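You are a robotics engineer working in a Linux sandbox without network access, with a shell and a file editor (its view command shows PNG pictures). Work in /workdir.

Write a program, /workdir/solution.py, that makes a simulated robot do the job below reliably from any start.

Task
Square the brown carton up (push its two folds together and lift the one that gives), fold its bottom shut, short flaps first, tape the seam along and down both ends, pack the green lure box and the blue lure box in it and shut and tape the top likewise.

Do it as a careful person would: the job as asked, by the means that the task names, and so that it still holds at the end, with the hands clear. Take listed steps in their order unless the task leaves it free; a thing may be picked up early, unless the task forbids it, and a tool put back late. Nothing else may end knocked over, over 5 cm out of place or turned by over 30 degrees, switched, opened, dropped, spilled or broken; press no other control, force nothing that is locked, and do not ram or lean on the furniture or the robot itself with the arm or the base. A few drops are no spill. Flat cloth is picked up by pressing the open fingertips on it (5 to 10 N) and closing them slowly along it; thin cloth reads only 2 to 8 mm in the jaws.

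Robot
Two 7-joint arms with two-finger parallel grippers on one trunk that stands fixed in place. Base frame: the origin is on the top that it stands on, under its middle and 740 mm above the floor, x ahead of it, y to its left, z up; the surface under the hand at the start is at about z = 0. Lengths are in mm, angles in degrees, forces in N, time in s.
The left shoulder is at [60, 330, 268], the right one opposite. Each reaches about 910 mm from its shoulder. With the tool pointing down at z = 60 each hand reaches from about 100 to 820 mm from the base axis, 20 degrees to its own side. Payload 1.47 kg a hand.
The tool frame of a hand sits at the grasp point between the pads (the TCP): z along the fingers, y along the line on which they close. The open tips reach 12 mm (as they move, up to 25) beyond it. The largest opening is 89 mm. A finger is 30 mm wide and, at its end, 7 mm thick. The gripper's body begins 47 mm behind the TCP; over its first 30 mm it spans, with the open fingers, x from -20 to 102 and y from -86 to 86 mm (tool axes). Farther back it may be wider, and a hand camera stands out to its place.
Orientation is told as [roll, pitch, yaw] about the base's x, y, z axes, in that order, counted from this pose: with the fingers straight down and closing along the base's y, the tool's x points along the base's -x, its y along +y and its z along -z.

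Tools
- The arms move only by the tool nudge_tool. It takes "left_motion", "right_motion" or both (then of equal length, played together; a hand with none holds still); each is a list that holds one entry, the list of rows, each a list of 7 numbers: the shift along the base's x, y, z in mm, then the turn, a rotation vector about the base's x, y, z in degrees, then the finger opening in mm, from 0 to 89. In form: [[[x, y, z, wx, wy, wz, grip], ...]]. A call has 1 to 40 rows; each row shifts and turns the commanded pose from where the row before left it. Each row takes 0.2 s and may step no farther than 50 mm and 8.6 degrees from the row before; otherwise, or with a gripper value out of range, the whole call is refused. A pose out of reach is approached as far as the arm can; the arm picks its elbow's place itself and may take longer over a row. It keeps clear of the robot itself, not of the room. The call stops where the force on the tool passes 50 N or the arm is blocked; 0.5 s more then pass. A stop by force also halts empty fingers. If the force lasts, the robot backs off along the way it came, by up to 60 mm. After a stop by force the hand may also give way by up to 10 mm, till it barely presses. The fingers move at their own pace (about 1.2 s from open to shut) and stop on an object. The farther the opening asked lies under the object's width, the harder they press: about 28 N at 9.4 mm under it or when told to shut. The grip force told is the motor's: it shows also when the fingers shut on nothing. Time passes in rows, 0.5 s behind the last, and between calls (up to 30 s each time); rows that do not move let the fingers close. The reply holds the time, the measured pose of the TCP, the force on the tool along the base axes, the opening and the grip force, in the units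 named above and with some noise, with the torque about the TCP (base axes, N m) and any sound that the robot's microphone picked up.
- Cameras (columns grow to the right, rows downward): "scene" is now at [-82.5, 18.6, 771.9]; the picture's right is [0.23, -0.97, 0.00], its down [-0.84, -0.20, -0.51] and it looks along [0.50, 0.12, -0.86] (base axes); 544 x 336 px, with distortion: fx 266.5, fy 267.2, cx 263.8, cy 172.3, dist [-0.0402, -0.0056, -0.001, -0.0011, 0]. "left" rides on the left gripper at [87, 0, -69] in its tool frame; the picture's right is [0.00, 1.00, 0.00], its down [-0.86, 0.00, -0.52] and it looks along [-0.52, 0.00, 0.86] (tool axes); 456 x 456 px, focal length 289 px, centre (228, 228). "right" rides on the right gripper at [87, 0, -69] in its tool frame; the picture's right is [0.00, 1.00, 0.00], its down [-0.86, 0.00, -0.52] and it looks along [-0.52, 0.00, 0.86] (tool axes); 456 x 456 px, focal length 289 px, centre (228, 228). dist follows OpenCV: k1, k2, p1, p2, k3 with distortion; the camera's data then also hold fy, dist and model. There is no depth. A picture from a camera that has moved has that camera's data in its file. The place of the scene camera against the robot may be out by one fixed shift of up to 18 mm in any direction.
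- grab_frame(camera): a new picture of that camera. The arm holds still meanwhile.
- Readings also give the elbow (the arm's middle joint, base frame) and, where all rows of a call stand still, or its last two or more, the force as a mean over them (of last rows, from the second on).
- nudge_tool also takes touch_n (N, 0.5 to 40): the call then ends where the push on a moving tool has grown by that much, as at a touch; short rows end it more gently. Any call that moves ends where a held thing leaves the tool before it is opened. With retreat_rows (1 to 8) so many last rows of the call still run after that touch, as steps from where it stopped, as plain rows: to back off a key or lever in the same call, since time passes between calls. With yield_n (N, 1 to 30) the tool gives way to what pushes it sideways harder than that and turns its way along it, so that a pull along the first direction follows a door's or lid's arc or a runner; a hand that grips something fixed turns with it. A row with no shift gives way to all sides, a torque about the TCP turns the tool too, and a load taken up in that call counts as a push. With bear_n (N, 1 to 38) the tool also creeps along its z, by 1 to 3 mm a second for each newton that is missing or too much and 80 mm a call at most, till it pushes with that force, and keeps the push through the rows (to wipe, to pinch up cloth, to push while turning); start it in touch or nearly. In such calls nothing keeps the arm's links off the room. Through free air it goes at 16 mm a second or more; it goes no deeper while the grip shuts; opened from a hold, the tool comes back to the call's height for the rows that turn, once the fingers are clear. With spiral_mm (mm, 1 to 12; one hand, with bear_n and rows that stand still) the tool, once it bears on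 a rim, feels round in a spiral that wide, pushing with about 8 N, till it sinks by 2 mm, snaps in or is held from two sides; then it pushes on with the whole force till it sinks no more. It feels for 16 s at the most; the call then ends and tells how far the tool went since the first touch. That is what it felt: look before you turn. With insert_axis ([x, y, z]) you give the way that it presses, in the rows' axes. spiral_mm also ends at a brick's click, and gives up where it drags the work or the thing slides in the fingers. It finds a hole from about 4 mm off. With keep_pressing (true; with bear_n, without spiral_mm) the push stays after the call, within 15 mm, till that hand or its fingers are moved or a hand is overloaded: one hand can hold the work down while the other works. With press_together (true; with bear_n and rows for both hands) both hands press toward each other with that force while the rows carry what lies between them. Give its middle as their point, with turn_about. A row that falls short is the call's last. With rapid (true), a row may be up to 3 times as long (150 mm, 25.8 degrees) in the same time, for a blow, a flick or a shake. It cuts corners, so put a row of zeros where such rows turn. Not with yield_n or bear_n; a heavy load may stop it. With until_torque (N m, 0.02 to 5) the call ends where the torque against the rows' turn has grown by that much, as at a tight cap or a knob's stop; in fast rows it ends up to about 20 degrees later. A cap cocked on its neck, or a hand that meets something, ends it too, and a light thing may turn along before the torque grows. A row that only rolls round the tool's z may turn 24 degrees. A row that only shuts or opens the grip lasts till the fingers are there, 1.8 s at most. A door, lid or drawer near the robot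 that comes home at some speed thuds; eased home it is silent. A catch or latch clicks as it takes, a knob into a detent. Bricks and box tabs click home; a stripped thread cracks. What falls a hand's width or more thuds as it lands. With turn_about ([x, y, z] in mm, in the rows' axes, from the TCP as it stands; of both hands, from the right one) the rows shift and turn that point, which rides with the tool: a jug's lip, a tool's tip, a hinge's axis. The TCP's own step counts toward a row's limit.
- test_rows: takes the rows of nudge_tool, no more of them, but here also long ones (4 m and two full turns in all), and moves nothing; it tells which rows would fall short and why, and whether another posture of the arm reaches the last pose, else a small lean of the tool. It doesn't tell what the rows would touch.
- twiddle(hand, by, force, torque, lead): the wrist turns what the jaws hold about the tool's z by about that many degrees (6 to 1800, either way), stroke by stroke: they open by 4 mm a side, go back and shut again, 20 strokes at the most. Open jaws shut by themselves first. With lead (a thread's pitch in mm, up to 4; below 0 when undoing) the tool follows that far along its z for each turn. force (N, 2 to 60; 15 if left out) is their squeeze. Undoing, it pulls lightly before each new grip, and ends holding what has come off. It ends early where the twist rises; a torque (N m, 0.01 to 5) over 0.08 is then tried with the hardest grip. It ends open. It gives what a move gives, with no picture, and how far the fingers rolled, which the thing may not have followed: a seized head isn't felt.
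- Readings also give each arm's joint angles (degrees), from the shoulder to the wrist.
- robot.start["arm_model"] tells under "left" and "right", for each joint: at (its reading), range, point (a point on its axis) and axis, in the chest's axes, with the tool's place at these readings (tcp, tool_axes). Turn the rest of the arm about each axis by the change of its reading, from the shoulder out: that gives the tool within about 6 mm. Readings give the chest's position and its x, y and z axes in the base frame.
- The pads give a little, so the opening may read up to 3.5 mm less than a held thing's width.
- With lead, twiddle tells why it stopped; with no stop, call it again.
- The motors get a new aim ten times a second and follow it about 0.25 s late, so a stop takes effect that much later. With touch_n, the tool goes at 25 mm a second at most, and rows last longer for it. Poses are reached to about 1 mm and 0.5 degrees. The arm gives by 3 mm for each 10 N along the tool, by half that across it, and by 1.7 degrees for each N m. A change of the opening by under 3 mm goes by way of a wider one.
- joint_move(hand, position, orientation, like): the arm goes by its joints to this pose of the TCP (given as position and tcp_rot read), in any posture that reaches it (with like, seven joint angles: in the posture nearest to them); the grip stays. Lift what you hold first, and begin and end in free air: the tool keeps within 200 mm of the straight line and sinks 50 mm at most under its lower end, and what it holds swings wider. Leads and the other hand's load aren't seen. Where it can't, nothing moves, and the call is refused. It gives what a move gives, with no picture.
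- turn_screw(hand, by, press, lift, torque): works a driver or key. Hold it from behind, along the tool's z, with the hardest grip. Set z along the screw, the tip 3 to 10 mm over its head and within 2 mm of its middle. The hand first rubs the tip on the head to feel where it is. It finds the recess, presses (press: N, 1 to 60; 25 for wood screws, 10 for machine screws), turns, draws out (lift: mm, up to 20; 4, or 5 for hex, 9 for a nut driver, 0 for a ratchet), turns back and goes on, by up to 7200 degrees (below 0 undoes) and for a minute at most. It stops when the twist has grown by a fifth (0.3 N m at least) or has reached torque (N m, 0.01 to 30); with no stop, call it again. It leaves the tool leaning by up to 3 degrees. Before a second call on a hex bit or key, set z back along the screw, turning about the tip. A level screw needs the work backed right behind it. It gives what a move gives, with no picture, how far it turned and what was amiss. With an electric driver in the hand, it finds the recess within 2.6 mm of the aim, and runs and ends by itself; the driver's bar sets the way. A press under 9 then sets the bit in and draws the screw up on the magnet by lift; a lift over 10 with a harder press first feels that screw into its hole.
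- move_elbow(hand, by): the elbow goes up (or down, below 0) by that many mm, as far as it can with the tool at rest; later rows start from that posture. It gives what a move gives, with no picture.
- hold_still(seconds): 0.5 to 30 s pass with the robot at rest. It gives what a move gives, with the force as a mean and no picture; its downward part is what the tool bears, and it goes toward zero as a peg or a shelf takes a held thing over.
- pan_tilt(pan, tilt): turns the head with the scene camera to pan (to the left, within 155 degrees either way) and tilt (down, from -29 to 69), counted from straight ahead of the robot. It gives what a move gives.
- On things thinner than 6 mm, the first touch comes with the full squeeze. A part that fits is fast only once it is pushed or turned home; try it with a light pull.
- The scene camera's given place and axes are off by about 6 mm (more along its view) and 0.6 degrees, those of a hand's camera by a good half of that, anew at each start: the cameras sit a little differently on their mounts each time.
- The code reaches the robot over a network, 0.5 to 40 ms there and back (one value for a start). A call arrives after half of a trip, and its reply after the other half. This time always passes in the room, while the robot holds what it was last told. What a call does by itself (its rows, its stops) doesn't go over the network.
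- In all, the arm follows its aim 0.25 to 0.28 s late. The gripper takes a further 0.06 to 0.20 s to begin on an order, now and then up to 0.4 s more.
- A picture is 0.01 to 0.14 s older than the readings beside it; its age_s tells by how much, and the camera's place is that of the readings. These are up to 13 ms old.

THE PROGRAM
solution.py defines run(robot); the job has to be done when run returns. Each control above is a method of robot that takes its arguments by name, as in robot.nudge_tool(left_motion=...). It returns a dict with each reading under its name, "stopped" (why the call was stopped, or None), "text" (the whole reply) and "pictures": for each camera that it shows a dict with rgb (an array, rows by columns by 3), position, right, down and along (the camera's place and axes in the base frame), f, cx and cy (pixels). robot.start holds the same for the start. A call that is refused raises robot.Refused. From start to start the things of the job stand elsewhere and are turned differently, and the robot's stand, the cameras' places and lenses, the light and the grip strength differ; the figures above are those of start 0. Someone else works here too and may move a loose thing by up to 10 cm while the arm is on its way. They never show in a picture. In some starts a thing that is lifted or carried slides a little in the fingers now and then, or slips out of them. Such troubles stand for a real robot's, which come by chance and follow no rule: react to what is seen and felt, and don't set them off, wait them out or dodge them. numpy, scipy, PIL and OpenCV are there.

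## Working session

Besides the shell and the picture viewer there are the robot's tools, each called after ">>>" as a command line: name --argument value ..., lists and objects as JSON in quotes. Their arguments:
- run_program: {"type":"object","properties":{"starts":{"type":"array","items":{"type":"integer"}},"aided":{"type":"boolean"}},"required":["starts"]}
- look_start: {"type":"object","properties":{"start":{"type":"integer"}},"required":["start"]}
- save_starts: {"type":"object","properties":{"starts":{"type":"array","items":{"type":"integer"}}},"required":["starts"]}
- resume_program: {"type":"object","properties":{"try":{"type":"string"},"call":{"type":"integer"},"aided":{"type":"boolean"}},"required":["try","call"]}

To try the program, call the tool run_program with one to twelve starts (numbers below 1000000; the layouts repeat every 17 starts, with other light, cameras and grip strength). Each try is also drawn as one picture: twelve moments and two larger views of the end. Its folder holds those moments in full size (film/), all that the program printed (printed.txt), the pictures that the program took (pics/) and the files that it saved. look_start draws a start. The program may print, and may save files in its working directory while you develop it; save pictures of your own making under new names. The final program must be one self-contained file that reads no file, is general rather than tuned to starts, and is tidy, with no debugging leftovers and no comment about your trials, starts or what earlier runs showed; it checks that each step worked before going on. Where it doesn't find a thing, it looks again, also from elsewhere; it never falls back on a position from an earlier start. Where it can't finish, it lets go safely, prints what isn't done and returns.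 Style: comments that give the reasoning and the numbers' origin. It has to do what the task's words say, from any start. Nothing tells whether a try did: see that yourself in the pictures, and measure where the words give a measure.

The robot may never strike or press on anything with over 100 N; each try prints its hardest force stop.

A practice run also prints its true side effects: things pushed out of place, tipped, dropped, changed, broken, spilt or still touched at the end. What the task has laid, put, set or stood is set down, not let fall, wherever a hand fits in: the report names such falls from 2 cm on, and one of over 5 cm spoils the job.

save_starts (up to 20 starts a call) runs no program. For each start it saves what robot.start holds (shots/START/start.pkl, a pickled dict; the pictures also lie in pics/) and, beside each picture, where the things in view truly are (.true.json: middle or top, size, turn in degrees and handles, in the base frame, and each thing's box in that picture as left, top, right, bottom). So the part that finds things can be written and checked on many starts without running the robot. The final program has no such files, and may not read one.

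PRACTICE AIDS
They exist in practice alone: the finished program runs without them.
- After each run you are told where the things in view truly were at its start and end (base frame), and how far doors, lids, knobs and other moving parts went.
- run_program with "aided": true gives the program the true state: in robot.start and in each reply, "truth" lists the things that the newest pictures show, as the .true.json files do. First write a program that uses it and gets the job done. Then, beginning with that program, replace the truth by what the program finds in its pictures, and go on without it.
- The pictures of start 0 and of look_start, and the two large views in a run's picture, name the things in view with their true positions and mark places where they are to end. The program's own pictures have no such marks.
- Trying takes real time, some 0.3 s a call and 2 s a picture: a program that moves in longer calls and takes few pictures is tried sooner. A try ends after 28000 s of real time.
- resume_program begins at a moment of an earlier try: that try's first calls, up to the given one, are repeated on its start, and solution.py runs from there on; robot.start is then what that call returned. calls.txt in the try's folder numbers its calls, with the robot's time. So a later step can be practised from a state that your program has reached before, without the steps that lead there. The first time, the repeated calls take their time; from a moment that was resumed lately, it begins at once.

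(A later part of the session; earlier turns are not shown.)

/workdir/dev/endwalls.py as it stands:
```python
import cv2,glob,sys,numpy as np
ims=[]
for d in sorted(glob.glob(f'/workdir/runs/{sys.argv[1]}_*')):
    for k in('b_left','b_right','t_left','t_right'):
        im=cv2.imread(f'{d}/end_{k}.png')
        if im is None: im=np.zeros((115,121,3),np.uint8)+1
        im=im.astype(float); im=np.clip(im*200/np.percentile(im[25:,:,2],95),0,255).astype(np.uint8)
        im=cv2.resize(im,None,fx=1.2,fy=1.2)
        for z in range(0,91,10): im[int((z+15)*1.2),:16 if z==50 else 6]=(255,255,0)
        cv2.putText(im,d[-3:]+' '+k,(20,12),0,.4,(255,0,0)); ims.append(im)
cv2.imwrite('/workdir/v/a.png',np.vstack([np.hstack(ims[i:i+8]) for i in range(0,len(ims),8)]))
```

>>> run_program --starts '[205,210,214,215,216,217,218,219,220,221,222,223]'

```text
start 205: the program ran to its end; ended at 843 s after 469 calls; force stops 0; side effects: none; picture: runs/113_start205/film.png
truly, at the start (base frame, mm): green lure box middle [79.0, 181.0, 16.0], turned 120.0 degrees; brown carton inside top [190.0, -74.0, 79.0], turned -63.0 degrees; blue lure box middle [270.0, 210.0, 16.0], turned -160.0 degrees; carton leaflet middle [570.0, -135.0, 133.0], turned -88.0 degrees; teal t-shirt middle [626.0, -580.0, 39.0]; red sock middle [437.0, 363.0, 22.0]; shirt basket middle [622.0, -576.0, 35.0], turned -90.0 degrees; yellow wiping cloth middle [581.0, 176.0, 22.0]; blue wiping cloth middle [624.0, 318.0, 21.0]; washing basket middle [622.0, 264.0, 25.0], turned -90.0 degrees; brown carton back top flap middle [364.0, -153.0, 11.0], turned to 0.0 degrees (shut 90.0, open 0.0); brown carton left top flap middle [276.0, 10.0, 8.0], turned to 0.0 degrees (shut 90.0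, open 0.0); brown carton front top flap middle [295.0, -19.0, 2.0], turned to 0.0 degrees (shut 90.0, open 0.0); brown carton back wall middle [292.0, -190.0, 11.0], turned to 178.0 degrees (shut 90.0, open 0.0)
truly, at the end (base frame, mm): brown carton middle [378.0, -32.0, 45.0], turned -90.0 degrees; red tape gun middle [213.0, -525.0, 29.0], turned 12.0 degrees; red sock middle [437.0, 363.0, 22.0]; red sock middle [420.0, -670.0, 24.0]; teal t-shirt middle [626.0, -580.0, 39.0]; shirt basket middle [622.0, -576.0, 35.0], turned -90.0 degrees
truly, parts that move: brown carton back top flap turns from 90 (shut) to 0 (open) degrees: 0 at the start, 0 to 90.3 on the way, 90 at the end; brown carton left top flap turns from 90 (shut) to 0 (open) degrees: 0 at the start, 0 to 96.8 on the way, 89.7 at the end; brown carton front top flap turns from 90 (shut) to 0 (open) degrees: 0 at the start, -2.4 to 90.3 on the way, 90 at the end; brown carton back wall turns from 90 (shut) to 0 (open) degrees: 178 at the start, 49.4 to 178 on the way, 90.4 at the end; brown carton back bottom flap turns from 90 (shut) to 0 (open) degrees: 0 at the start, -1.3 to 90.3 on the way, 90 at the end; brown carton front bottom flap turns from 90 (shut) to 0 (open) degrees: 0 at the start, 0 to 90.3 on the way, 90 at the end; brown carton left bottom flap turns from 90 (shut) to 0 (open) degrees: 0 at the start, -6 to 145.4 on the way, 89.7 at the end; brown carton left wall turns from 90 (shut) to 0 (open) degrees: 2 at the start, 2 to 130.6 on the way, 89.6 at the end
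The carton is packed and taped.

start 210: the program ran to its end; ended at 806 s after 464 calls; force stops 0; side effects: none; picture: runs/113_start210/film.png
truly, at the start (base frame, mm): green lure box middle [229.0, 78.0, 16.0], turned -177.0 degrees; brown carton inside top [194.0, -87.0, 79.0], turned -88.0 degrees; blue lure box middle [218.0, 293.0, 16.0], turned -147.0 degrees; carton leaflet middle [576.0, -156.0, 133.0], turned -81.0 degrees; red sock middle [437.0, 363.0, 22.0]; yellow wiping cloth middle [581.0, 176.0, 22.0]; blue wiping cloth middle [623.0, 319.0, 21.0]; washing basket middle [622.0, 264.0, 25.0], turned -90.0 degrees; brown carton front top flap middle [312.0, -82.0, 2.0], turned to 0.0 degrees (shut 90.0, open 0.0); brown carton back top flap middle [318.0, -232.0, 11.0], turned to 0.0 degrees (shut 90.0, open 0.0); brown carton left top flap middle [307.0, -47.0, 8.0], turned to 0.0 degrees (shut 90.0, open 0.0); brown carton back wall middle [237.0, -235.0, 11.0], turned to 178.0 degrees (shut 90.0, open 0.0); brown carton left wall middle [229.0, -51.0, 8.0], turned to 2.0 degrees (shut 90.0, open 0.0); brown carton left bottom flap middle [152.0, -54.0, 8.0], turned to 0.0 degrees (shut 90.0, open 0.0); brown carton front bottom flap middle [149.0, -89.0, 2.0], turned to 0.0 degrees (shut 90.0, open 0.0); brown carton back bottom flap middle [156.0, -239.0, 11.0], turned to 0.0 degrees (shut 90.0, open 0.0)
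truly, at the end (base frame, mm): brown carton middle [376.0, -34.0, 45.0], turned -89.0 degrees; red tape gun middle [182.0, -491.0, 29.0], turned -13.0 degrees; red sock middle [437.0, 363.0, 22.0]; red sock middle [421.0, -670.0, 24.0]; teal t-shirt middle [626.0, -579.0, 39.0]; shirt basket middle [622.0, -576.0, 35.0], turned -90.0 degrees; brown carton right wall middle [300.0, -147.0, 45.0], turned to 89.7 degrees (shut 90.0, open 0.0)
truly, parts that move: brown carton front top flap turns from 90 (shut) to 0 (open) degrees: 0 at the start, -2 to 90.3 on the way, 90 at the end; brown carton back top flap turns from 90 (shut) to 0 (open) degrees: 0 at the start, -0.1 to 90.3 on the way, 90 at the end; brown carton left top flap turns from 90 (shut) to 0 (open) degrees: 0 at the start, 0 to 96 on the way, 89.7 at the end; brown carton back wall turns from 90 (shut) to 0 (open) degrees: 178 at the start, 48.1 to 178 on the way, 90.3 at the end; brown carton left wall turns from 90 (shut) to 0 (open) degrees: 2 at the start, 2 to 131.9 on the way, 89.7 at the end; brown carton left bottom flap turns from 90 (shut) to 0 (open) degrees: 0 at the start, -5.7 to 147.8 on the way, 89.7 at the end; brown carton front bottom flap turns from 90 (shut) to 0 (open) degrees: 0 at the start, 0 to 90.3 on the way, 90 at the end; brown carton back bottom flap turns from 90 (shut) to 0 (open) degrees: 0 at the start, 0 to 90.3 on the way, 90 at the end
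The carton is packed and taped.

start 214: the program ran to its end; ended at 875 s after 499 calls; force stops 0; side effects: none; picture: runs/113_start214/film.png
truly, at the start (base frame, mm): green lure box middle [239.0, 184.0, 16.0], turned 12.0 degrees; brown carton inside top [93.0, -15.0, 79.0], turned -86.0 degrees; blue lure box middle [215.0, 334.0, 16.0], turned 152.0 degrees; carton leaflet middle [584.0, -113.0, 133.0], turned -91.0 degrees; teal t-shirt middle [626.0, -530.0, 39.0]; shirt basket middle [622.0, -526.0, 35.0], turned -90.0 degrees; red sock middle [420.0, -620.0, 24.0]; red tape gun middle [187.0, -471.0, 29.0], turned 7.0 degrees
truly, at the end (base frame, mm): brown carton middle [382.0, -30.0, 45.0], turned -89.0 degrees; red sock middle [437.0, 413.0, 22.0]; red tape gun middle [186.0, -471.0, 29.0], turned 7.0 degrees; red sock middle [420.0, -620.0, 24.0]; teal t-shirt middle [626.0, -530.0, 39.0]; shirt basket middle [622.0, -526.0, 35.0], turned -90.0 degrees
truly, parts that move: brown carton back top flap turns from 90 (shut) to 0 (open) degrees: 0 at the start, 0 to 90.3 on the way, 90 at the end; brown carton back wall turns from 90 (shut) to 0 (open) degrees: 178 at the start, 49.5 to 178 on the way, 90.3 at the end; brown carton front top flap turns from 90 (shut) to 0 (open) degrees: 0 at the start, -2.1 to 90.3 on the way, 90 at the end; brown carton left top flap turns from 90 (shut) to 0 (open) degrees: 0 at the start, 0 to 95.3 on the way, 89.7 at the end; brown carton back bottom flap turns from 90 (shut) to 0 (open) degrees: 0 at the start, -1 to 90.3 on the way, 90 at the end; brown carton left wall turns from 90 (shut) to 0 (open) degrees: 2 at the start, 2 to 130.5 on the way, 89.7 at the end;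 brown carton right top flap turns from 90 (shut) to 0 (open) degrees: -0 at the start, -0 to 92.7 on the way, 89.7 at the end; brown carton right wall turns from 90 (shut) to 0 (open) degrees: 2 at the start, 2 to 130.5 on the way, 89.7 at the end
Could not pack the green lure box: stopped in row 7 (right hand): the held thing left the tool; the commanded pose is now the measured one.
The carton is packed and taped.

start 215: the program ran to its end; ended at 852 s after 480 calls; force stops 0; side effects: none; picture: runs/113_start215/film.png
truly, at the start (base frame, mm): green lure box middle [227.0, 159.0, 16.0], turned 157.0 degrees; brown carton inside top [112.0, -88.0, 79.0], turned -114.0 degrees; blue lure box middle [273.0, 327.0, 16.0], turned 38.0 degrees; red sock middle [437.0, 363.0, 22.0]; carton leaflet middle [565.0, -162.0, 133.0], turned -87.0 degrees; yellow wiping cloth middle [581.0, 176.0, 22.0]; brown carton left top flap middle [231.0, -103.0, 8.0], turned to 0.0 degrees (shut 90.0, open 0.0); washing basket middle [622.0, 264.0, 25.0], turned -90.0 degrees; blue wiping cloth middle [624.0, 318.0, 21.0]; brown carton front top flap middle [220.0, -136.0, 2.0], turned to 0.0 degrees (shut 90.0, open 0.0); brown carton left wall middle [160.0, -71.0, 8.0], turned to 2.0 degrees (shut 90.0, open 0.0); brown carton left bottom flap middle [90.0, -40.0, 8.0], turned to 0.0 degrees (shut 90.0, open 0.0); brown carton back top flap middle [159.0, -273.0, 11.0], turned to 0.0 degrees (shut 90.0, open 0.0); brown carton front bottom flap middle [72.0, -70.0, 2.0], turned to 0.0 degrees (shut 90.0, open 0.0)
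truly, at the end (base frame, mm): brown carton middle [376.0, -30.0, 45.0], turned -89.0 degrees; red tape gun middle [272.0, -483.0, 29.0], turned 10.0 degrees; red sock middle [437.0, 363.0, 22.0]; red sock middle [420.0, -670.0, 24.0]; teal t-shirt middle [626.0, -580.0, 39.0]; shirt basket middle [622.0, -576.0, 35.0], turned -90.0 degrees
truly, parts that move: brown carton left top flap turns from 90 (shut) to 0 (open) degrees: 0 at the start, 0 to 95.7 on the way, 89.7 at the end; brown carton front top flap turns from 90 (shut) to 0 (open) degrees: 0 at the start, -3.1 to 90.3 on the way, 90 at the end; brown carton left wall turns from 90 (shut) to 0 (open) degrees: 2 at the start, 2 to 129.6 on the way, 89.7 at the end; brown carton left bottom flap turns from 90 (shut) to 0 (open) degrees: 0 at the start, -6 to 145.5 on the way, 89.7 at the end; brown carton back top flap turns from 90 (shut) to 0 (open) degrees: 0 at the start, -0.2 to 90.3 on the way, 90 at the end; brown carton front bottom flap turns from 90 (shut) to 0 (open) degrees: 0 at the start, 0 to 90.3 on the way, 90 at the end; brown carton right top flap turns from 90 (shut) to 0 (open) degrees: -0 at the start, -0 to 93.7 on the way, 89.7 at the end; brown carton back bottom flap turns from 90 (shut) to 0 (open) degrees: 0 at the start, -1.3 to 90.3 on the way, 90 at the end
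The carton is packed and taped.

start 216: the program ran to its end; ended at 818 s after 464 calls; force stops 0; side effects: none; picture: runs/113_start216/film.png
truly, at the start (base frame, mm): green lure box middle [311.0, 236.0, 16.0], turned -118.0 degrees; brown carton inside top [129.0, -136.0, 79.0], turned -67.0 degrees; blue lure box middle [183.0, 260.0, 16.0], turned 107.0 degrees; carton leaflet middle [584.0, -159.0, 133.0], turned -89.0 degrees; red sock middle [437.0, 363.0, 22.0]; teal t-shirt middle [626.0, -580.0, 39.0]; shirt basket middle [622.0, -576.0, 35.0], turned -90.0 degrees; blue wiping cloth middle [624.0, 318.0, 21.0]; yellow wiping cloth middle [581.0, 176.0, 22.0]; washing basket middle [622.0, 264.0, 25.0], turned -90.0 degrees; brown carton back top flap middle [297.0, -226.0, 11.0], turned to 0.0 degrees (shut 90.0, open 0.0); brown carton back wall middle [222.0, -259.0, 11.0], turned to 178.0 degrees (shut 90.0, open 0.0); red sock middle [420.0, -670.0, 24.0]; red tape gun middle [177.0, -525.0, 29.0], turned 1.0 degrees; brown carton front top flap middle [237.0, -89.0, 2.0], turned to 0.0 degrees (shut 90.0, open 0.0)
truly, at the end (base frame, mm): brown carton middle [381.0, -26.0, 45.0], turned -90.0 degrees; red sock middle [437.0, 363.0, 22.0]; red tape gun middle [181.0, -523.0, 29.0], turned 0.0 degrees; red sock middle [420.0, -670.0, 24.0]; teal t-shirt middle [626.0, -580.0, 39.0]; shirt basket middle [622.0, -576.0, 35.0], turned -90.0 degrees
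truly, parts that move: brown carton back top flap turns from 90 (shut) to 0 (open) degrees: 0 at the start, -0.1 to 90.3 on the way, 90 at the end; brown carton back wall turns from 90 (shut) to 0 (open) degrees: 178 at the start, 50.4 to 178 on the way, 90.9 at the end; brown carton front top flap turns from 90 (shut) to 0 (open) degrees: 0 at the start, -1.5 to 90.3 on the way, 90 at the end; brown carton back bottom flap turns from 90 (shut) to 0 (open) degrees: 0 at the start, 0 to 90.3 on the way, 90 at the end; brown carton left top flap turns from 90 (shut) to 0 (open) degrees: 0 at the start, -0.2 to 96.4 on the way, 89.7 at the end; brown carton left wall turns from 90 (shut) to 0 (open) degrees: 2 at the start, 2 to 129.6 on the way, 89.1 at the end; brown carton front bottom flap turns from 90 (shut) to 0 (open) degrees: 0 at the start, 0 to 90.3 on the way, 90 at the end; brown carton left bottom flap turns from 90 (shut) to 0 (open) degrees: 0 at the start, -5.9 to 148.7 on the way, 89.7 at the end
The carton is packed and taped.

start 217: the program ran to its end; ended at 824 s after 471 calls; force stops 0; side effects: none; picture: runs/113_start217/film.png
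truly, at the start (base frame, mm): green lure box middle [299.0, 163.0, 16.0], turned 111.0 degrees; brown carton inside top [121.0, -77.0, 79.0], turned -73.0 degrees; blue lure box middle [111.0, 149.0, 16.0], turned -171.0 degrees; red sock middle [437.0, 313.0, 22.0]; yellow wiping cloth middle [581.0, 126.0, 22.0]; carton leaflet middle [583.0, -216.0, 133.0], turned -82.0 degrees; brown carton back top flap middle [279.0, -184.0, 11.0], turned to 0.0 degrees (shut 90.0, open 0.0); blue wiping cloth middle [624.0, 268.0, 21.0]; washing basket middle [622.0, 214.0, 25.0], turned -90.0 degrees; brown carton front top flap middle [234.0, -41.0, 2.0], turned to 0.0 degrees (shut 90.0, open 0.0); brown carton left top flap middle [220.0, -9.0, 8.0], turned to 0.0 degrees (shut 90.0, open 0.0); brown carton back wall middle [202.0, -209.0, 11.0], turned to 178.0 degrees (shut 90.0, open 0.0); brown carton left wall middle [146.0, -32.0, 8.0], turned to 2.0 degrees (shut 90.0, open 0.0); brown carton back bottom flap middle [124.0, -233.0, 11.0], turned to 0.0 degrees (shut 90.0, open 0.0); brown carton front bottom flap middle [79.0, -90.0, 2.0], turned to 0.0 degrees (shut 90.0, open 0.0); brown carton left bottom flap middle [72.0, -55.0, 8.0], turned to 0.0 degrees (shut 90.0, open 0.0)
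truly, at the end (base frame, mm): brown carton middle [378.0, -29.0, 45.0], turned -89.0 degrees; red tape gun middle [205.0, -559.0, 29.0], turned 32.0 degrees; red sock middle [437.0, 313.0, 22.0]; red sock middle [420.0, -720.0, 24.0]; carton leaflet middle [583.0, -216.0, 133.0], turned -82.0 degrees; teal t-shirt middle [626.0, -630.0, 39.0]
truly, parts that move: brown carton back top flap turns from 90 (shut) to 0 (open) degrees: 0 at the start, 0 to 90.3 on the way, 90 at the end; brown carton front top flap turns from 90 (shut) to 0 (open) degrees: 0 at the start, -1.8 to 90.3 on the way, 90 at the end; brown carton left top flap turns from 90 (shut) to 0 (open) degrees: 0 at the start, 0 to 96 on the way, 89.7 at the end; brown carton back wall turns from 90 (shut) to 0 (open) degrees: 178 at the start, 50.9 to 178 on the way, 90.3 at the end; brown carton left wall turns from 90 (shut) to 0 (open) degrees: 2 at the start, 2 to 129.2 on the way, 89.7 at the end; brown carton back bottom flap turns from 90 (shut) to 0 (open) degrees: 0 at the start, -1.3 to 90.3 on the way, 90 at the end; brown carton front bottom flap turns from 90 (shut) to 0 (open) degrees: 0 at the start, 0 to 90.3 on the way, 90 at the end; brown carton left bottom flap turns from 90 (shut) to 0 (open) degrees: 0 at the start, -5.9 to 145.2 on the way, 89.7 at the end
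The carton is packed and taped.

start 218: the program ran to its end; ended at 857 s after 502 calls; force stops 0; side effects: none; picture: runs/113_start218/film.png
truly, at the start (base frame, mm): green lure box middle [220.0, 101.0, 16.0], turned -159.0 degrees; brown carton inside top [92.0, -118.0, 79.0], turned -103.0 degrees; blue lure box middle [291.0, 314.0, 16.0], turned -31.0 degrees; carton leaflet middle [589.0, -160.0, 133.0], turned -94.0 degrees; red sock middle [437.0, 363.0, 22.0]; yellow wiping cloth middle [581.0, 176.0, 22.0]; brown carton left top flap middle [211.0, -110.0, 8.0], turned to 0.0 degrees (shut 90.0, open 0.0); brown carton front top flap middle [207.0, -145.0, 2.0], turned to 0.0 degrees (shut 90.0, open 0.0); washing basket middle [622.0, 264.0, 25.0], turned -90.0 degrees; blue wiping cloth middle [624.0, 318.0, 21.0]; brown carton left wall middle [136.0, -92.0, 8.0], turned to 2.0 degrees (shut 90.0, open 0.0); brown carton back top flap middle [174.0, -291.0, 11.0], turned to 0.0 degrees (shut 90.0, open 0.0); brown carton left bottom flap middle [60.0, -75.0, 8.0], turned to 0.0 degrees (shut 90.0, open 0.0)
truly, at the end (base frame, mm): brown carton middle [378.0, -30.0, 45.0], turned -89.0 degrees; red tape gun middle [197.0, -483.0, 29.0], turned -13.0 degrees; red sock middle [437.0, 363.0, 22.0]; red sock middle [420.0, -670.0, 24.0]; teal t-shirt middle [626.0, -580.0, 39.0]; shirt basket middle [622.0, -576.0, 35.0], turned -90.0 degrees
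truly, parts that move: brown carton left top flap turns from 90 (shut) to 0 (open) degrees: 0 at the start, 0 to 95.2 on the way, 89.7 at the end; brown carton front top flap turns from 90 (shut) to 0 (open) degrees: 0 at the start, -1.6 to 90.3 on the way, 90 at the end; brown carton left wall turns from 90 (shut) to 0 (open) degrees: 2 at the start, 2 to 130.7 on the way, 89.6 at the end; brown carton back top flap turns from 90 (shut) to 0 (open) degrees: 0 at the start, 0 to 90.3 on the way, 90 at the end; brown carton left bottom flap turns from 90 (shut) to 0 (open) degrees: 0 at the start, -5.9 to 144.8 on the way, 89.7 at the end; brown carton front bottom flap turns from 90 (shut) to 0 (open) degrees: 0 at the start, 0 to 90.3 on the way, 90 at the end; brown carton back wall turns from 90 (shut) to 0 (open) degrees: 178 at the start, 49.3 to 178 on the way, 90.4 at the end; brown carton back bottom flap turns from 90 (shut) to 0 (open) degrees: 0 at the start, -1.3 to 90.3 on the way, 90 at the end
Could not pack the blue lure box: the fingers landed on something beside the blue lure box.
The carton is packed and taped.

start 219: the program ran to its end; ended at 851 s after 492 calls; force stops 0; side effects: none; picture: runs/113_start219/film.png
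truly, at the start (base frame, mm): green lure box middle [254.0, 130.0, 16.0], turned 178.0 degrees; brown carton inside top [122.0, -149.0, 79.0], turned -98.0 degrees; blue lure box middle [240.0, 268.0, 16.0], turned 136.0 degrees; carton leaflet middle [610.0, -163.0, 133.0], turned -94.0 degrees; brown carton left top flap middle [240.0, -131.0, 8.0], turned to 0.0 degrees (shut 90.0, open 0.0); brown carton front top flap middle [239.0, -167.0, 2.0], turned to 0.0 degrees (shut 90.0, open 0.0); yellow wiping cloth middle [581.0, 176.0, 22.0]; brown carton back top flap middle [217.0, -315.0, 11.0], turned to 0.0 degrees (shut 90.0, open 0.0); red sock middle [437.0, 363.0, 22.0]; brown carton left wall middle [164.0, -120.0, 8.0], turned to 2.0 degrees (shut 90.0, open 0.0); brown carton back wall middle [136.0, -303.0, 11.0], turned to 178.0 degrees (shut 90.0, open 0.0); washing basket middle [622.0, 264.0, 25.0], turned -90.0 degrees; blue wiping cloth middle [623.0, 319.0, 21.0]; brown carton left bottom flap middle [87.0, -109.0, 8.0], turned to 0.0 degrees (shut 90.0, open 0.0)
truly, at the end (base frame, mm): brown carton middle [376.0, -30.0, 45.0], turned -89.0 degrees; red tape gun middle [189.0, -528.0, 29.0], turned 21.0 degrees; red sock middle [437.0, 363.0, 22.0]; red sock middle [421.0, -670.0, 24.0]; teal t-shirt middle [626.0, -579.0, 39.0]; shirt basket middle [622.0, -576.0, 35.0], turned -90.0 degrees
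truly, parts that move: brown carton left top flap turns from 90 (shut) to 0 (open) degrees: 0 at the start, 0 to 95.8 on the way, 89.7 at the end; brown carton front top flap turns from 90 (shut) to 0 (open) degrees: 0 at the start, -1.7 to 90.3 on the way, 90 at the end; brown carton back top flap turns from 90 (shut) to 0 (open) degrees: 0 at the start, 0 to 90.3 on the way, 90 at the end; brown carton left wall turns from 90 (shut) to 0 (open) degrees: 2 at the start, 2 to 130.7 on the way, 89.3 at the end; brown carton back wall turns from 90 (shut) to 0 (open) degrees: 178 at the start, 49.3 to 178 on the way, 90.7 at the end; brown carton left bottom flap turns from 90 (shut) to 0 (open) degrees: 0 at the start, -5.8 to 146.6 on the way, 89.7 at the end; brown carton front bottom flap turns from 90 (shut) to 0 (open) degrees: 0 at the start, 0 to 90.3 on the way, 90 at the end; brown carton back bottom flap turns from 90 (shut) to 0 (open) degrees: 0 at the start, -1.3 to 90.3 on the way, 90 at the end
The carton is packed and taped.

start 220: the program ran to its end; ended at 825 s after 475 calls; force stops 0; side effects: none; picture: runs/113_start220/film.png
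truly, at the start (base frame, mm): green lure box middle [129.0, 113.0, 16.0], turned -36.0 degrees; brown carton inside top [117.0, -91.0, 79.0], turned -107.0 degrees; blue lure box middle [299.0, 316.0, 16.0], turned -98.0 degrees; carton leaflet middle [556.0, -166.0, 133.0], turned -92.0 degrees; red sock middle [437.0, 363.0, 22.0]; yellow wiping cloth middle [581.0, 176.0, 22.0]; brown carton left top flap middle [237.0, -92.0, 8.0], turned to 0.0 degrees (shut 90.0, open 0.0); washing basket middle [622.0, 264.0, 25.0], turned -90.0 degrees; blue wiping cloth middle [624.0, 318.0, 21.0]; brown carton front top flap middle [230.0, -126.0, 2.0], turned to 0.0 degrees (shut 90.0, open 0.0); brown carton left wall middle [163.0, -69.0, 8.0], turned to 2.0 degrees (shut 90.0, open 0.0); brown carton back top flap middle [186.0, -270.0, 11.0], turned to 0.0 degrees (shut 90.0, open 0.0); brown carton back wall middle [108.0, -245.0, 11.0], turned to 178.0 degrees (shut 90.0, open 0.0); brown carton left bottom flap middle [89.0, -46.0, 8.0], turned to 0.0 degrees (shut 90.0, open 0.0); brown carton front bottom flap middle [75.0, -78.0, 2.0], turned to 0.0 degrees (shut 90.0, open 0.0)
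truly, at the end (base frame, mm): brown carton middle [376.0, -30.0, 45.0], turned -89.0 degrees; red tape gun middle [189.0, -507.0, 29.0], turned 10.0 degrees; red sock middle [437.0, 363.0, 22.0]; red sock middle [420.0, -670.0, 24.0]; teal t-shirt middle [626.0, -580.0, 39.0]; shirt basket middle [622.0, -576.0, 35.0], turned -90.0 degrees
truly, parts that move: brown carton left top flap turns from 90 (shut) to 0 (open) degrees: 0 at the start, 0 to 96 on the way, 89.7 at the end; brown carton front top flap turns from 90 (shut) to 0 (open) degrees: 0 at the start, -1.4 to 90.3 on the way, 90 at the end; brown carton left wall turns from 90 (shut) to 0 (open) degrees: 2 at the start, 2 to 130.2 on the way, 89.4 at the end; brown carton back top flap turns from 90 (shut) to 0 (open) degrees: 0 at the start, -0.1 to 90.3 on the way, 90 at the end; brown carton back wall turns from 90 (shut) to 0 (open) degrees: 178 at the start, 49.8 to 178 on the way, 90.6 at the end; brown carton left bottom flap turns from 90 (shut) to 0 (open) degrees: 0 at the start, -6 to 146.4 on the way, 89.7 at the end; brown carton front bottom flap turns from 90 (shut) to 0 (open) degrees: 0 at the start, 0 to 90.3 on the way, 90 at the end; brown carton right top flap turns from 90 (shut) to 0 (open) degrees: -0 at the start, -0 to 93.6 on the way, 89.7 at the end
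The carton is packed and taped.

start 221: the program ran to its end; ended at 841 s after 475 calls; force stops 0; side effects: none; picture: runs/113_start221/film.png
truly, at the start (base frame, mm): green lure box middle [296.0, 145.0, 16.0], turned 12.0 degrees; brown carton inside top [203.0, -73.0, 79.0], turned -3.0 degrees; blue lure box middle [223.0, 287.0, 16.0], turned 149.0 degrees; red sock middle [437.0, 363.0, 22.0]; carton leaflet middle [585.0, -163.0, 133.0], turned -86.0 degrees; blue wiping cloth middle [624.0, 318.0, 21.0]; washing basket middle [622.0, 264.0, 25.0], turned -90.0 degrees; brown carton right bottom flap middle [385.0, -123.0, 4.0], turned to -0.0 degrees (shut 90.0, open 0.0); brown carton back bottom flap middle [350.0, -125.0, 11.0], turned to 0.0 degrees (shut 90.0, open 0.0); red tape gun middle [189.0, -512.0, 29.0], turned 12.0 degrees; yellow wiping cloth middle [581.0, 176.0, 22.0]; teal t-shirt middle [626.0, -580.0, 39.0]; brown carton back wall middle [354.0, -43.0, 11.0], turned to 178.0 degrees (shut 90.0, open 0.0); shirt basket middle [622.0, -576.0, 35.0], turned -90.0 degrees; brown carton front bottom flap middle [200.0, -117.0, 2.0], turned to 0.0 degrees (shut 90.0, open 0.0); red sock middle [420.0, -670.0, 24.0]
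truly, at the end (base frame, mm): brown carton middle [375.0, -27.0, 45.0], turned -90.0 degrees; red tape gun middle [190.0, -506.0, 29.0], turned 11.0 degrees; red sock middle [437.0, 363.0, 22.0]; red sock middle [420.0, -670.0, 24.0]; teal t-shirt middle [626.0, -580.0, 39.0]; shirt basket middle [622.0, -576.0, 35.0], turned -90.0 degrees
truly, parts that move: brown carton right bottom flap turns from 90 (shut) to 0 (open) degrees: -0 at the start, -0.3 to 145.6 on the way, 89.7 at the end; brown carton back bottom flap turns from 90 (shut) to 0 (open) degrees: 0 at the start, 0 to 90.3 on the way, 90 at the end; brown carton back wall turns from 90 (shut) to 0 (open) degrees: 178 at the start, 49.8 to 178 on the way, 90.1 at the end; brown carton front bottom flap turns from 90 (shut) to 0 (open) degrees: 0 at the start, 0 to 90.3 on the way, 90 at the end; brown carton left bottom flap turns from 90 (shut) to 0 (open) degrees: 0 at the start, -5.9 to 147.4 on the way, 89.7 at the end; brown carton back top flap turns from 90 (shut) to 0 (open) degrees: 0 at the start, -0.1 to 90.3 on the way, 90 at the end; brown carton left wall turns from 90 (shut) to 0 (open) degrees: 2 at the start, 2 to 130.2 on the way, 89.9 at the end; brown carton left top flap turns from 90 (shut) to 0 (open) degrees: 0 at the start, 0 to 96.6 on the way, 89.7 at the end
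Could not slide the carton into place and set the head camera: the fingers landed on something beside the blue lure box.
The carton is packed and taped.

start 222: the program ran to its end; ended at 838 s after 478 calls; force stops 0; side effects: none; picture: runs/113_start222/film.png
truly, at the start (base frame, mm): green lure box middle [79.0, 181.0, 16.0], turned 120.0 degrees; brown carton inside top [190.0, -74.0, 79.0], turned -63.0 degrees; blue lure box middle [270.0, 210.0, 16.0], turned -160.0 degrees; carton leaflet middle [569.0, -143.0, 133.0], turned -90.0 degrees; brown carton right top flap middle [377.0, -186.0, 4.0], turned to -0.0 degrees (shut 90.0, open 0.0); teal t-shirt middle [626.0, -580.0, 39.0]; shirt basket middle [622.0, -576.0, 35.0], turned -90.0 degrees; brown carton back top flap middle [364.0, -153.0, 11.0], turned to 0.0 degrees (shut 90.0, open 0.0); red sock middle [437.0, 363.0, 22.0]; yellow wiping cloth middle [581.0, 176.0, 22.0]; brown carton back wall middle [292.0, -190.0, 11.0], turned to 178.0 degrees (shut 90.0, open 0.0); washing basket middle [622.0, 264.0, 25.0], turned -90.0 degrees; blue wiping cloth middle [624.0, 318.0, 21.0]; brown carton back bottom flap middle [220.0, -227.0, 11.0], turned to 0.0 degrees (shut 90.0, open 0.0); brown carton left top flap middle [276.0, 10.0, 8.0], turned to 0.0 degrees (shut 90.0, open 0.0); red tape gun middle [214.0, -524.0, 29.0], turned 13.0 degrees
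truly, at the end (base frame, mm): brown carton middle [380.0, -32.0, 45.0], turned -90.0 degrees; red tape gun middle [219.0, -524.0, 29.0], turned 12.0 degrees; red sock middle [437.0, 363.0, 22.0]; red sock middle [420.0, -670.0, 24.0]; teal t-shirt middle [626.0, -580.0, 39.0]; shirt basket middle [622.0, -576.0, 35.0], turned -90.0 degrees
truly, parts that move: brown carton right top flap turns from 90 (shut) to 0 (open) degrees: -0 at the start, -0 to 93.6 on the way, 89.7 at the end; brown carton back top flap turns from 90 (shut) to 0 (open) degrees: 0 at the start, -0.1 to 90.3 on the way, 90 at the end; brown carton back wall turns from 90 (shut) to 0 (open) degrees: 178 at the start, 49.2 to 178 on the way, 90.1 at the end; brown carton back bottom flap turns from 90 (shut) to 0 (open) degrees: 0 at the start, -1.2 to 90.3 on the way, 90 at the end; brown carton left top flap turns from 90 (shut) to 0 (open) degrees: 0 at the start, 0 to 96.1 on the way, 89.7 at the end; brown carton front top flap turns from 90 (shut) to 0 (open) degrees: 0 at the start, -2.6 to 90.3 on the way, 90 at the end; brown carton front bottom flap turns from 90 (shut) to 0 (open) degrees: 0 at the start, 0 to 90.3 on the way, 90 at the end; brown carton left bottom flap turns from 90 (shut) to 0 (open) degrees: 0 at the start, -6 to 145.7 on the way, 89.7 at the end
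Could not slide the carton into place and set the head camera: the fingers landed on something beside the blue lure box.
The carton is packed and taped.

start 223: the program ran to its end; ended at 793 s after 454 calls; force stops 0; side effects: none; picture: runs/113_start223/film.png
truly, at the start (base frame, mm): green lure box middle [273.0, 93.0, 16.0], turned -157.0 degrees; brown carton inside top [87.0, -77.0, 79.0], turned -90.0 degrees; blue lure box middle [276.0, 251.0, 16.0], turned -31.0 degrees; carton leaflet middle [620.0, -151.0, 133.0], turned -90.0 degrees; blue wiping cloth middle [624.0, 318.0, 21.0]; washing basket middle [622.0, 264.0, 25.0], turned -90.0 degrees; red sock middle [437.0, 363.0, 22.0]; yellow wiping cloth middle [581.0, 176.0, 22.0]; brown carton front top flap middle [206.0, -77.0, 2.0], turned to 0.0 degrees (shut 90.0, open 0.0); brown carton left top flap middle [202.0, -42.0, 8.0], turned to 0.0 degrees (shut 90.0, open 0.0); brown carton back top flap middle [206.0, -227.0, 11.0], turned to 0.0 degrees (shut 90.0, open 0.0); brown carton left wall middle [124.0, -42.0, 8.0], turned to 2.0 degrees (shut 90.0, open 0.0); brown carton back wall middle [124.0, -227.0, 11.0], turned to 178.0 degrees (shut 90.0, open 0.0)
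truly, at the end (base frame, mm): brown carton middle [380.0, -29.0, 45.0], turned -89.0 degrees; red tape gun middle [180.0, -488.0, 29.0], turned 10.0 degrees; red sock middle [437.0, 363.0, 22.0]; red sock middle [420.0, -670.0, 24.0]; teal t-shirt middle [626.0, -580.0, 39.0]; shirt basket middle [622.0, -576.0, 35.0], turned -90.0 degrees
truly, parts that move: brown carton front top flap turns from 90 (shut) to 0 (open) degrees: 0 at the start, -1.9 to 90.3 on the way, 90 at the end; brown carton left top flap turns from 90 (shut) to 0 (open) degrees: 0 at the start, 0 to 95.6 on the way, 89.7 at the end; brown carton back top flap turns from 90 (shut) to 0 (open) degrees: 0 at the start, 0 to 90.3 on the way, 90 at the end; brown carton left wall turns from 90 (shut) to 0 (open) degrees: 2 at the start, 2 to 130.9 on the way, 89.3 at the end; brown carton back wall turns from 90 (shut) to 0 (open) degrees: 178 at the start, 49.1 to 178 on the way, 90.7 at the end; brown carton right top flap turns from 90 (shut) to 0 (open) degrees: -0 at the start, -0 to 93.3 on the way, 89.7 at the end; brown carton left bottom flap turns from 90 (shut) to 0 (open) degrees: 0 at the start, -6 to 147.5 on the way, 89.7 at the end; brown carton front bottom flap turns from 90 (shut) to 0 (open) degrees: 0 at the start, 0 to 90.3 on the way, 90 at the end
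The carton is packed and taped.
```

```bash
cd /workdir; cp final_113.py solution.py; python3 dev/endwalls.py 113
```

```text
(no output)
```

View /workdir/v/a.png

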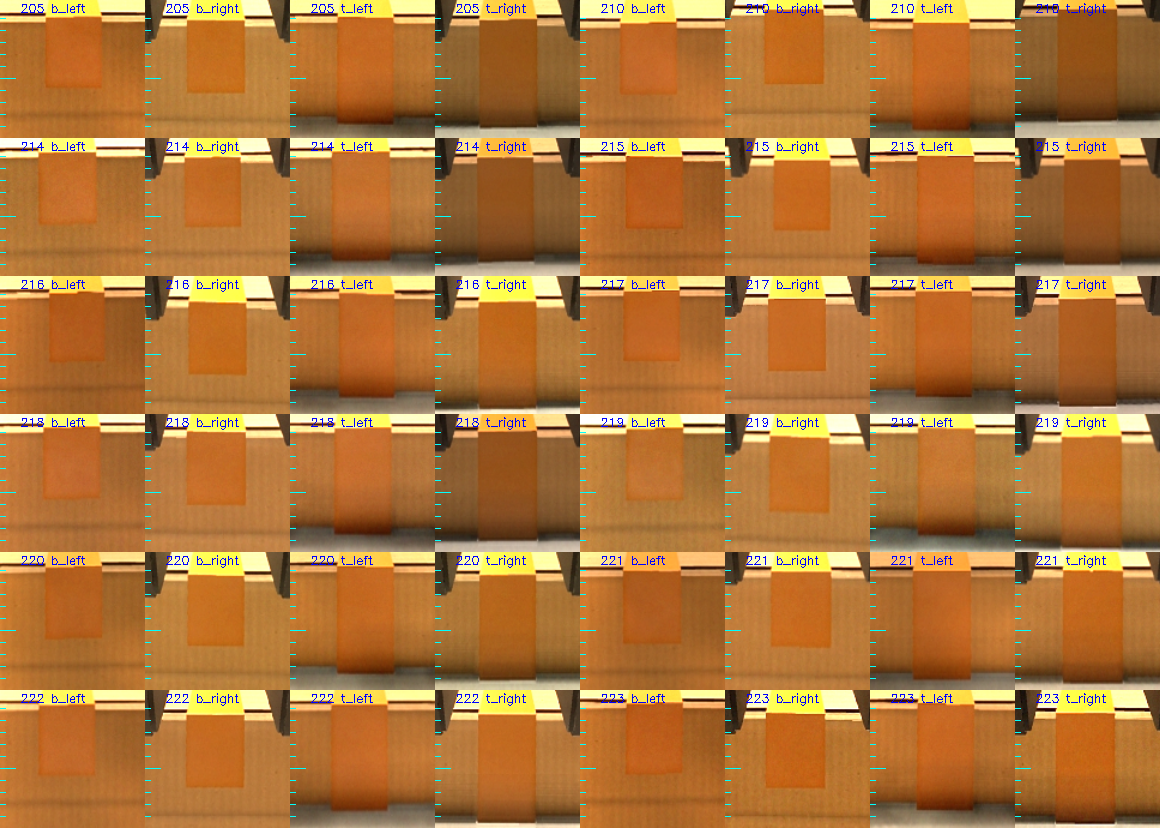

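```bash
cd /workdir; cmp solution.py final_113.py && echo "clean final in place"; grep -nE "open\(|pickle|imwrite|truth|\.save\(" solution.py; grep -niE "#.*\b(trial|start [0-9]|earlier run|runs? showed|debug)" solution.py
```

```text
clean final in place
```

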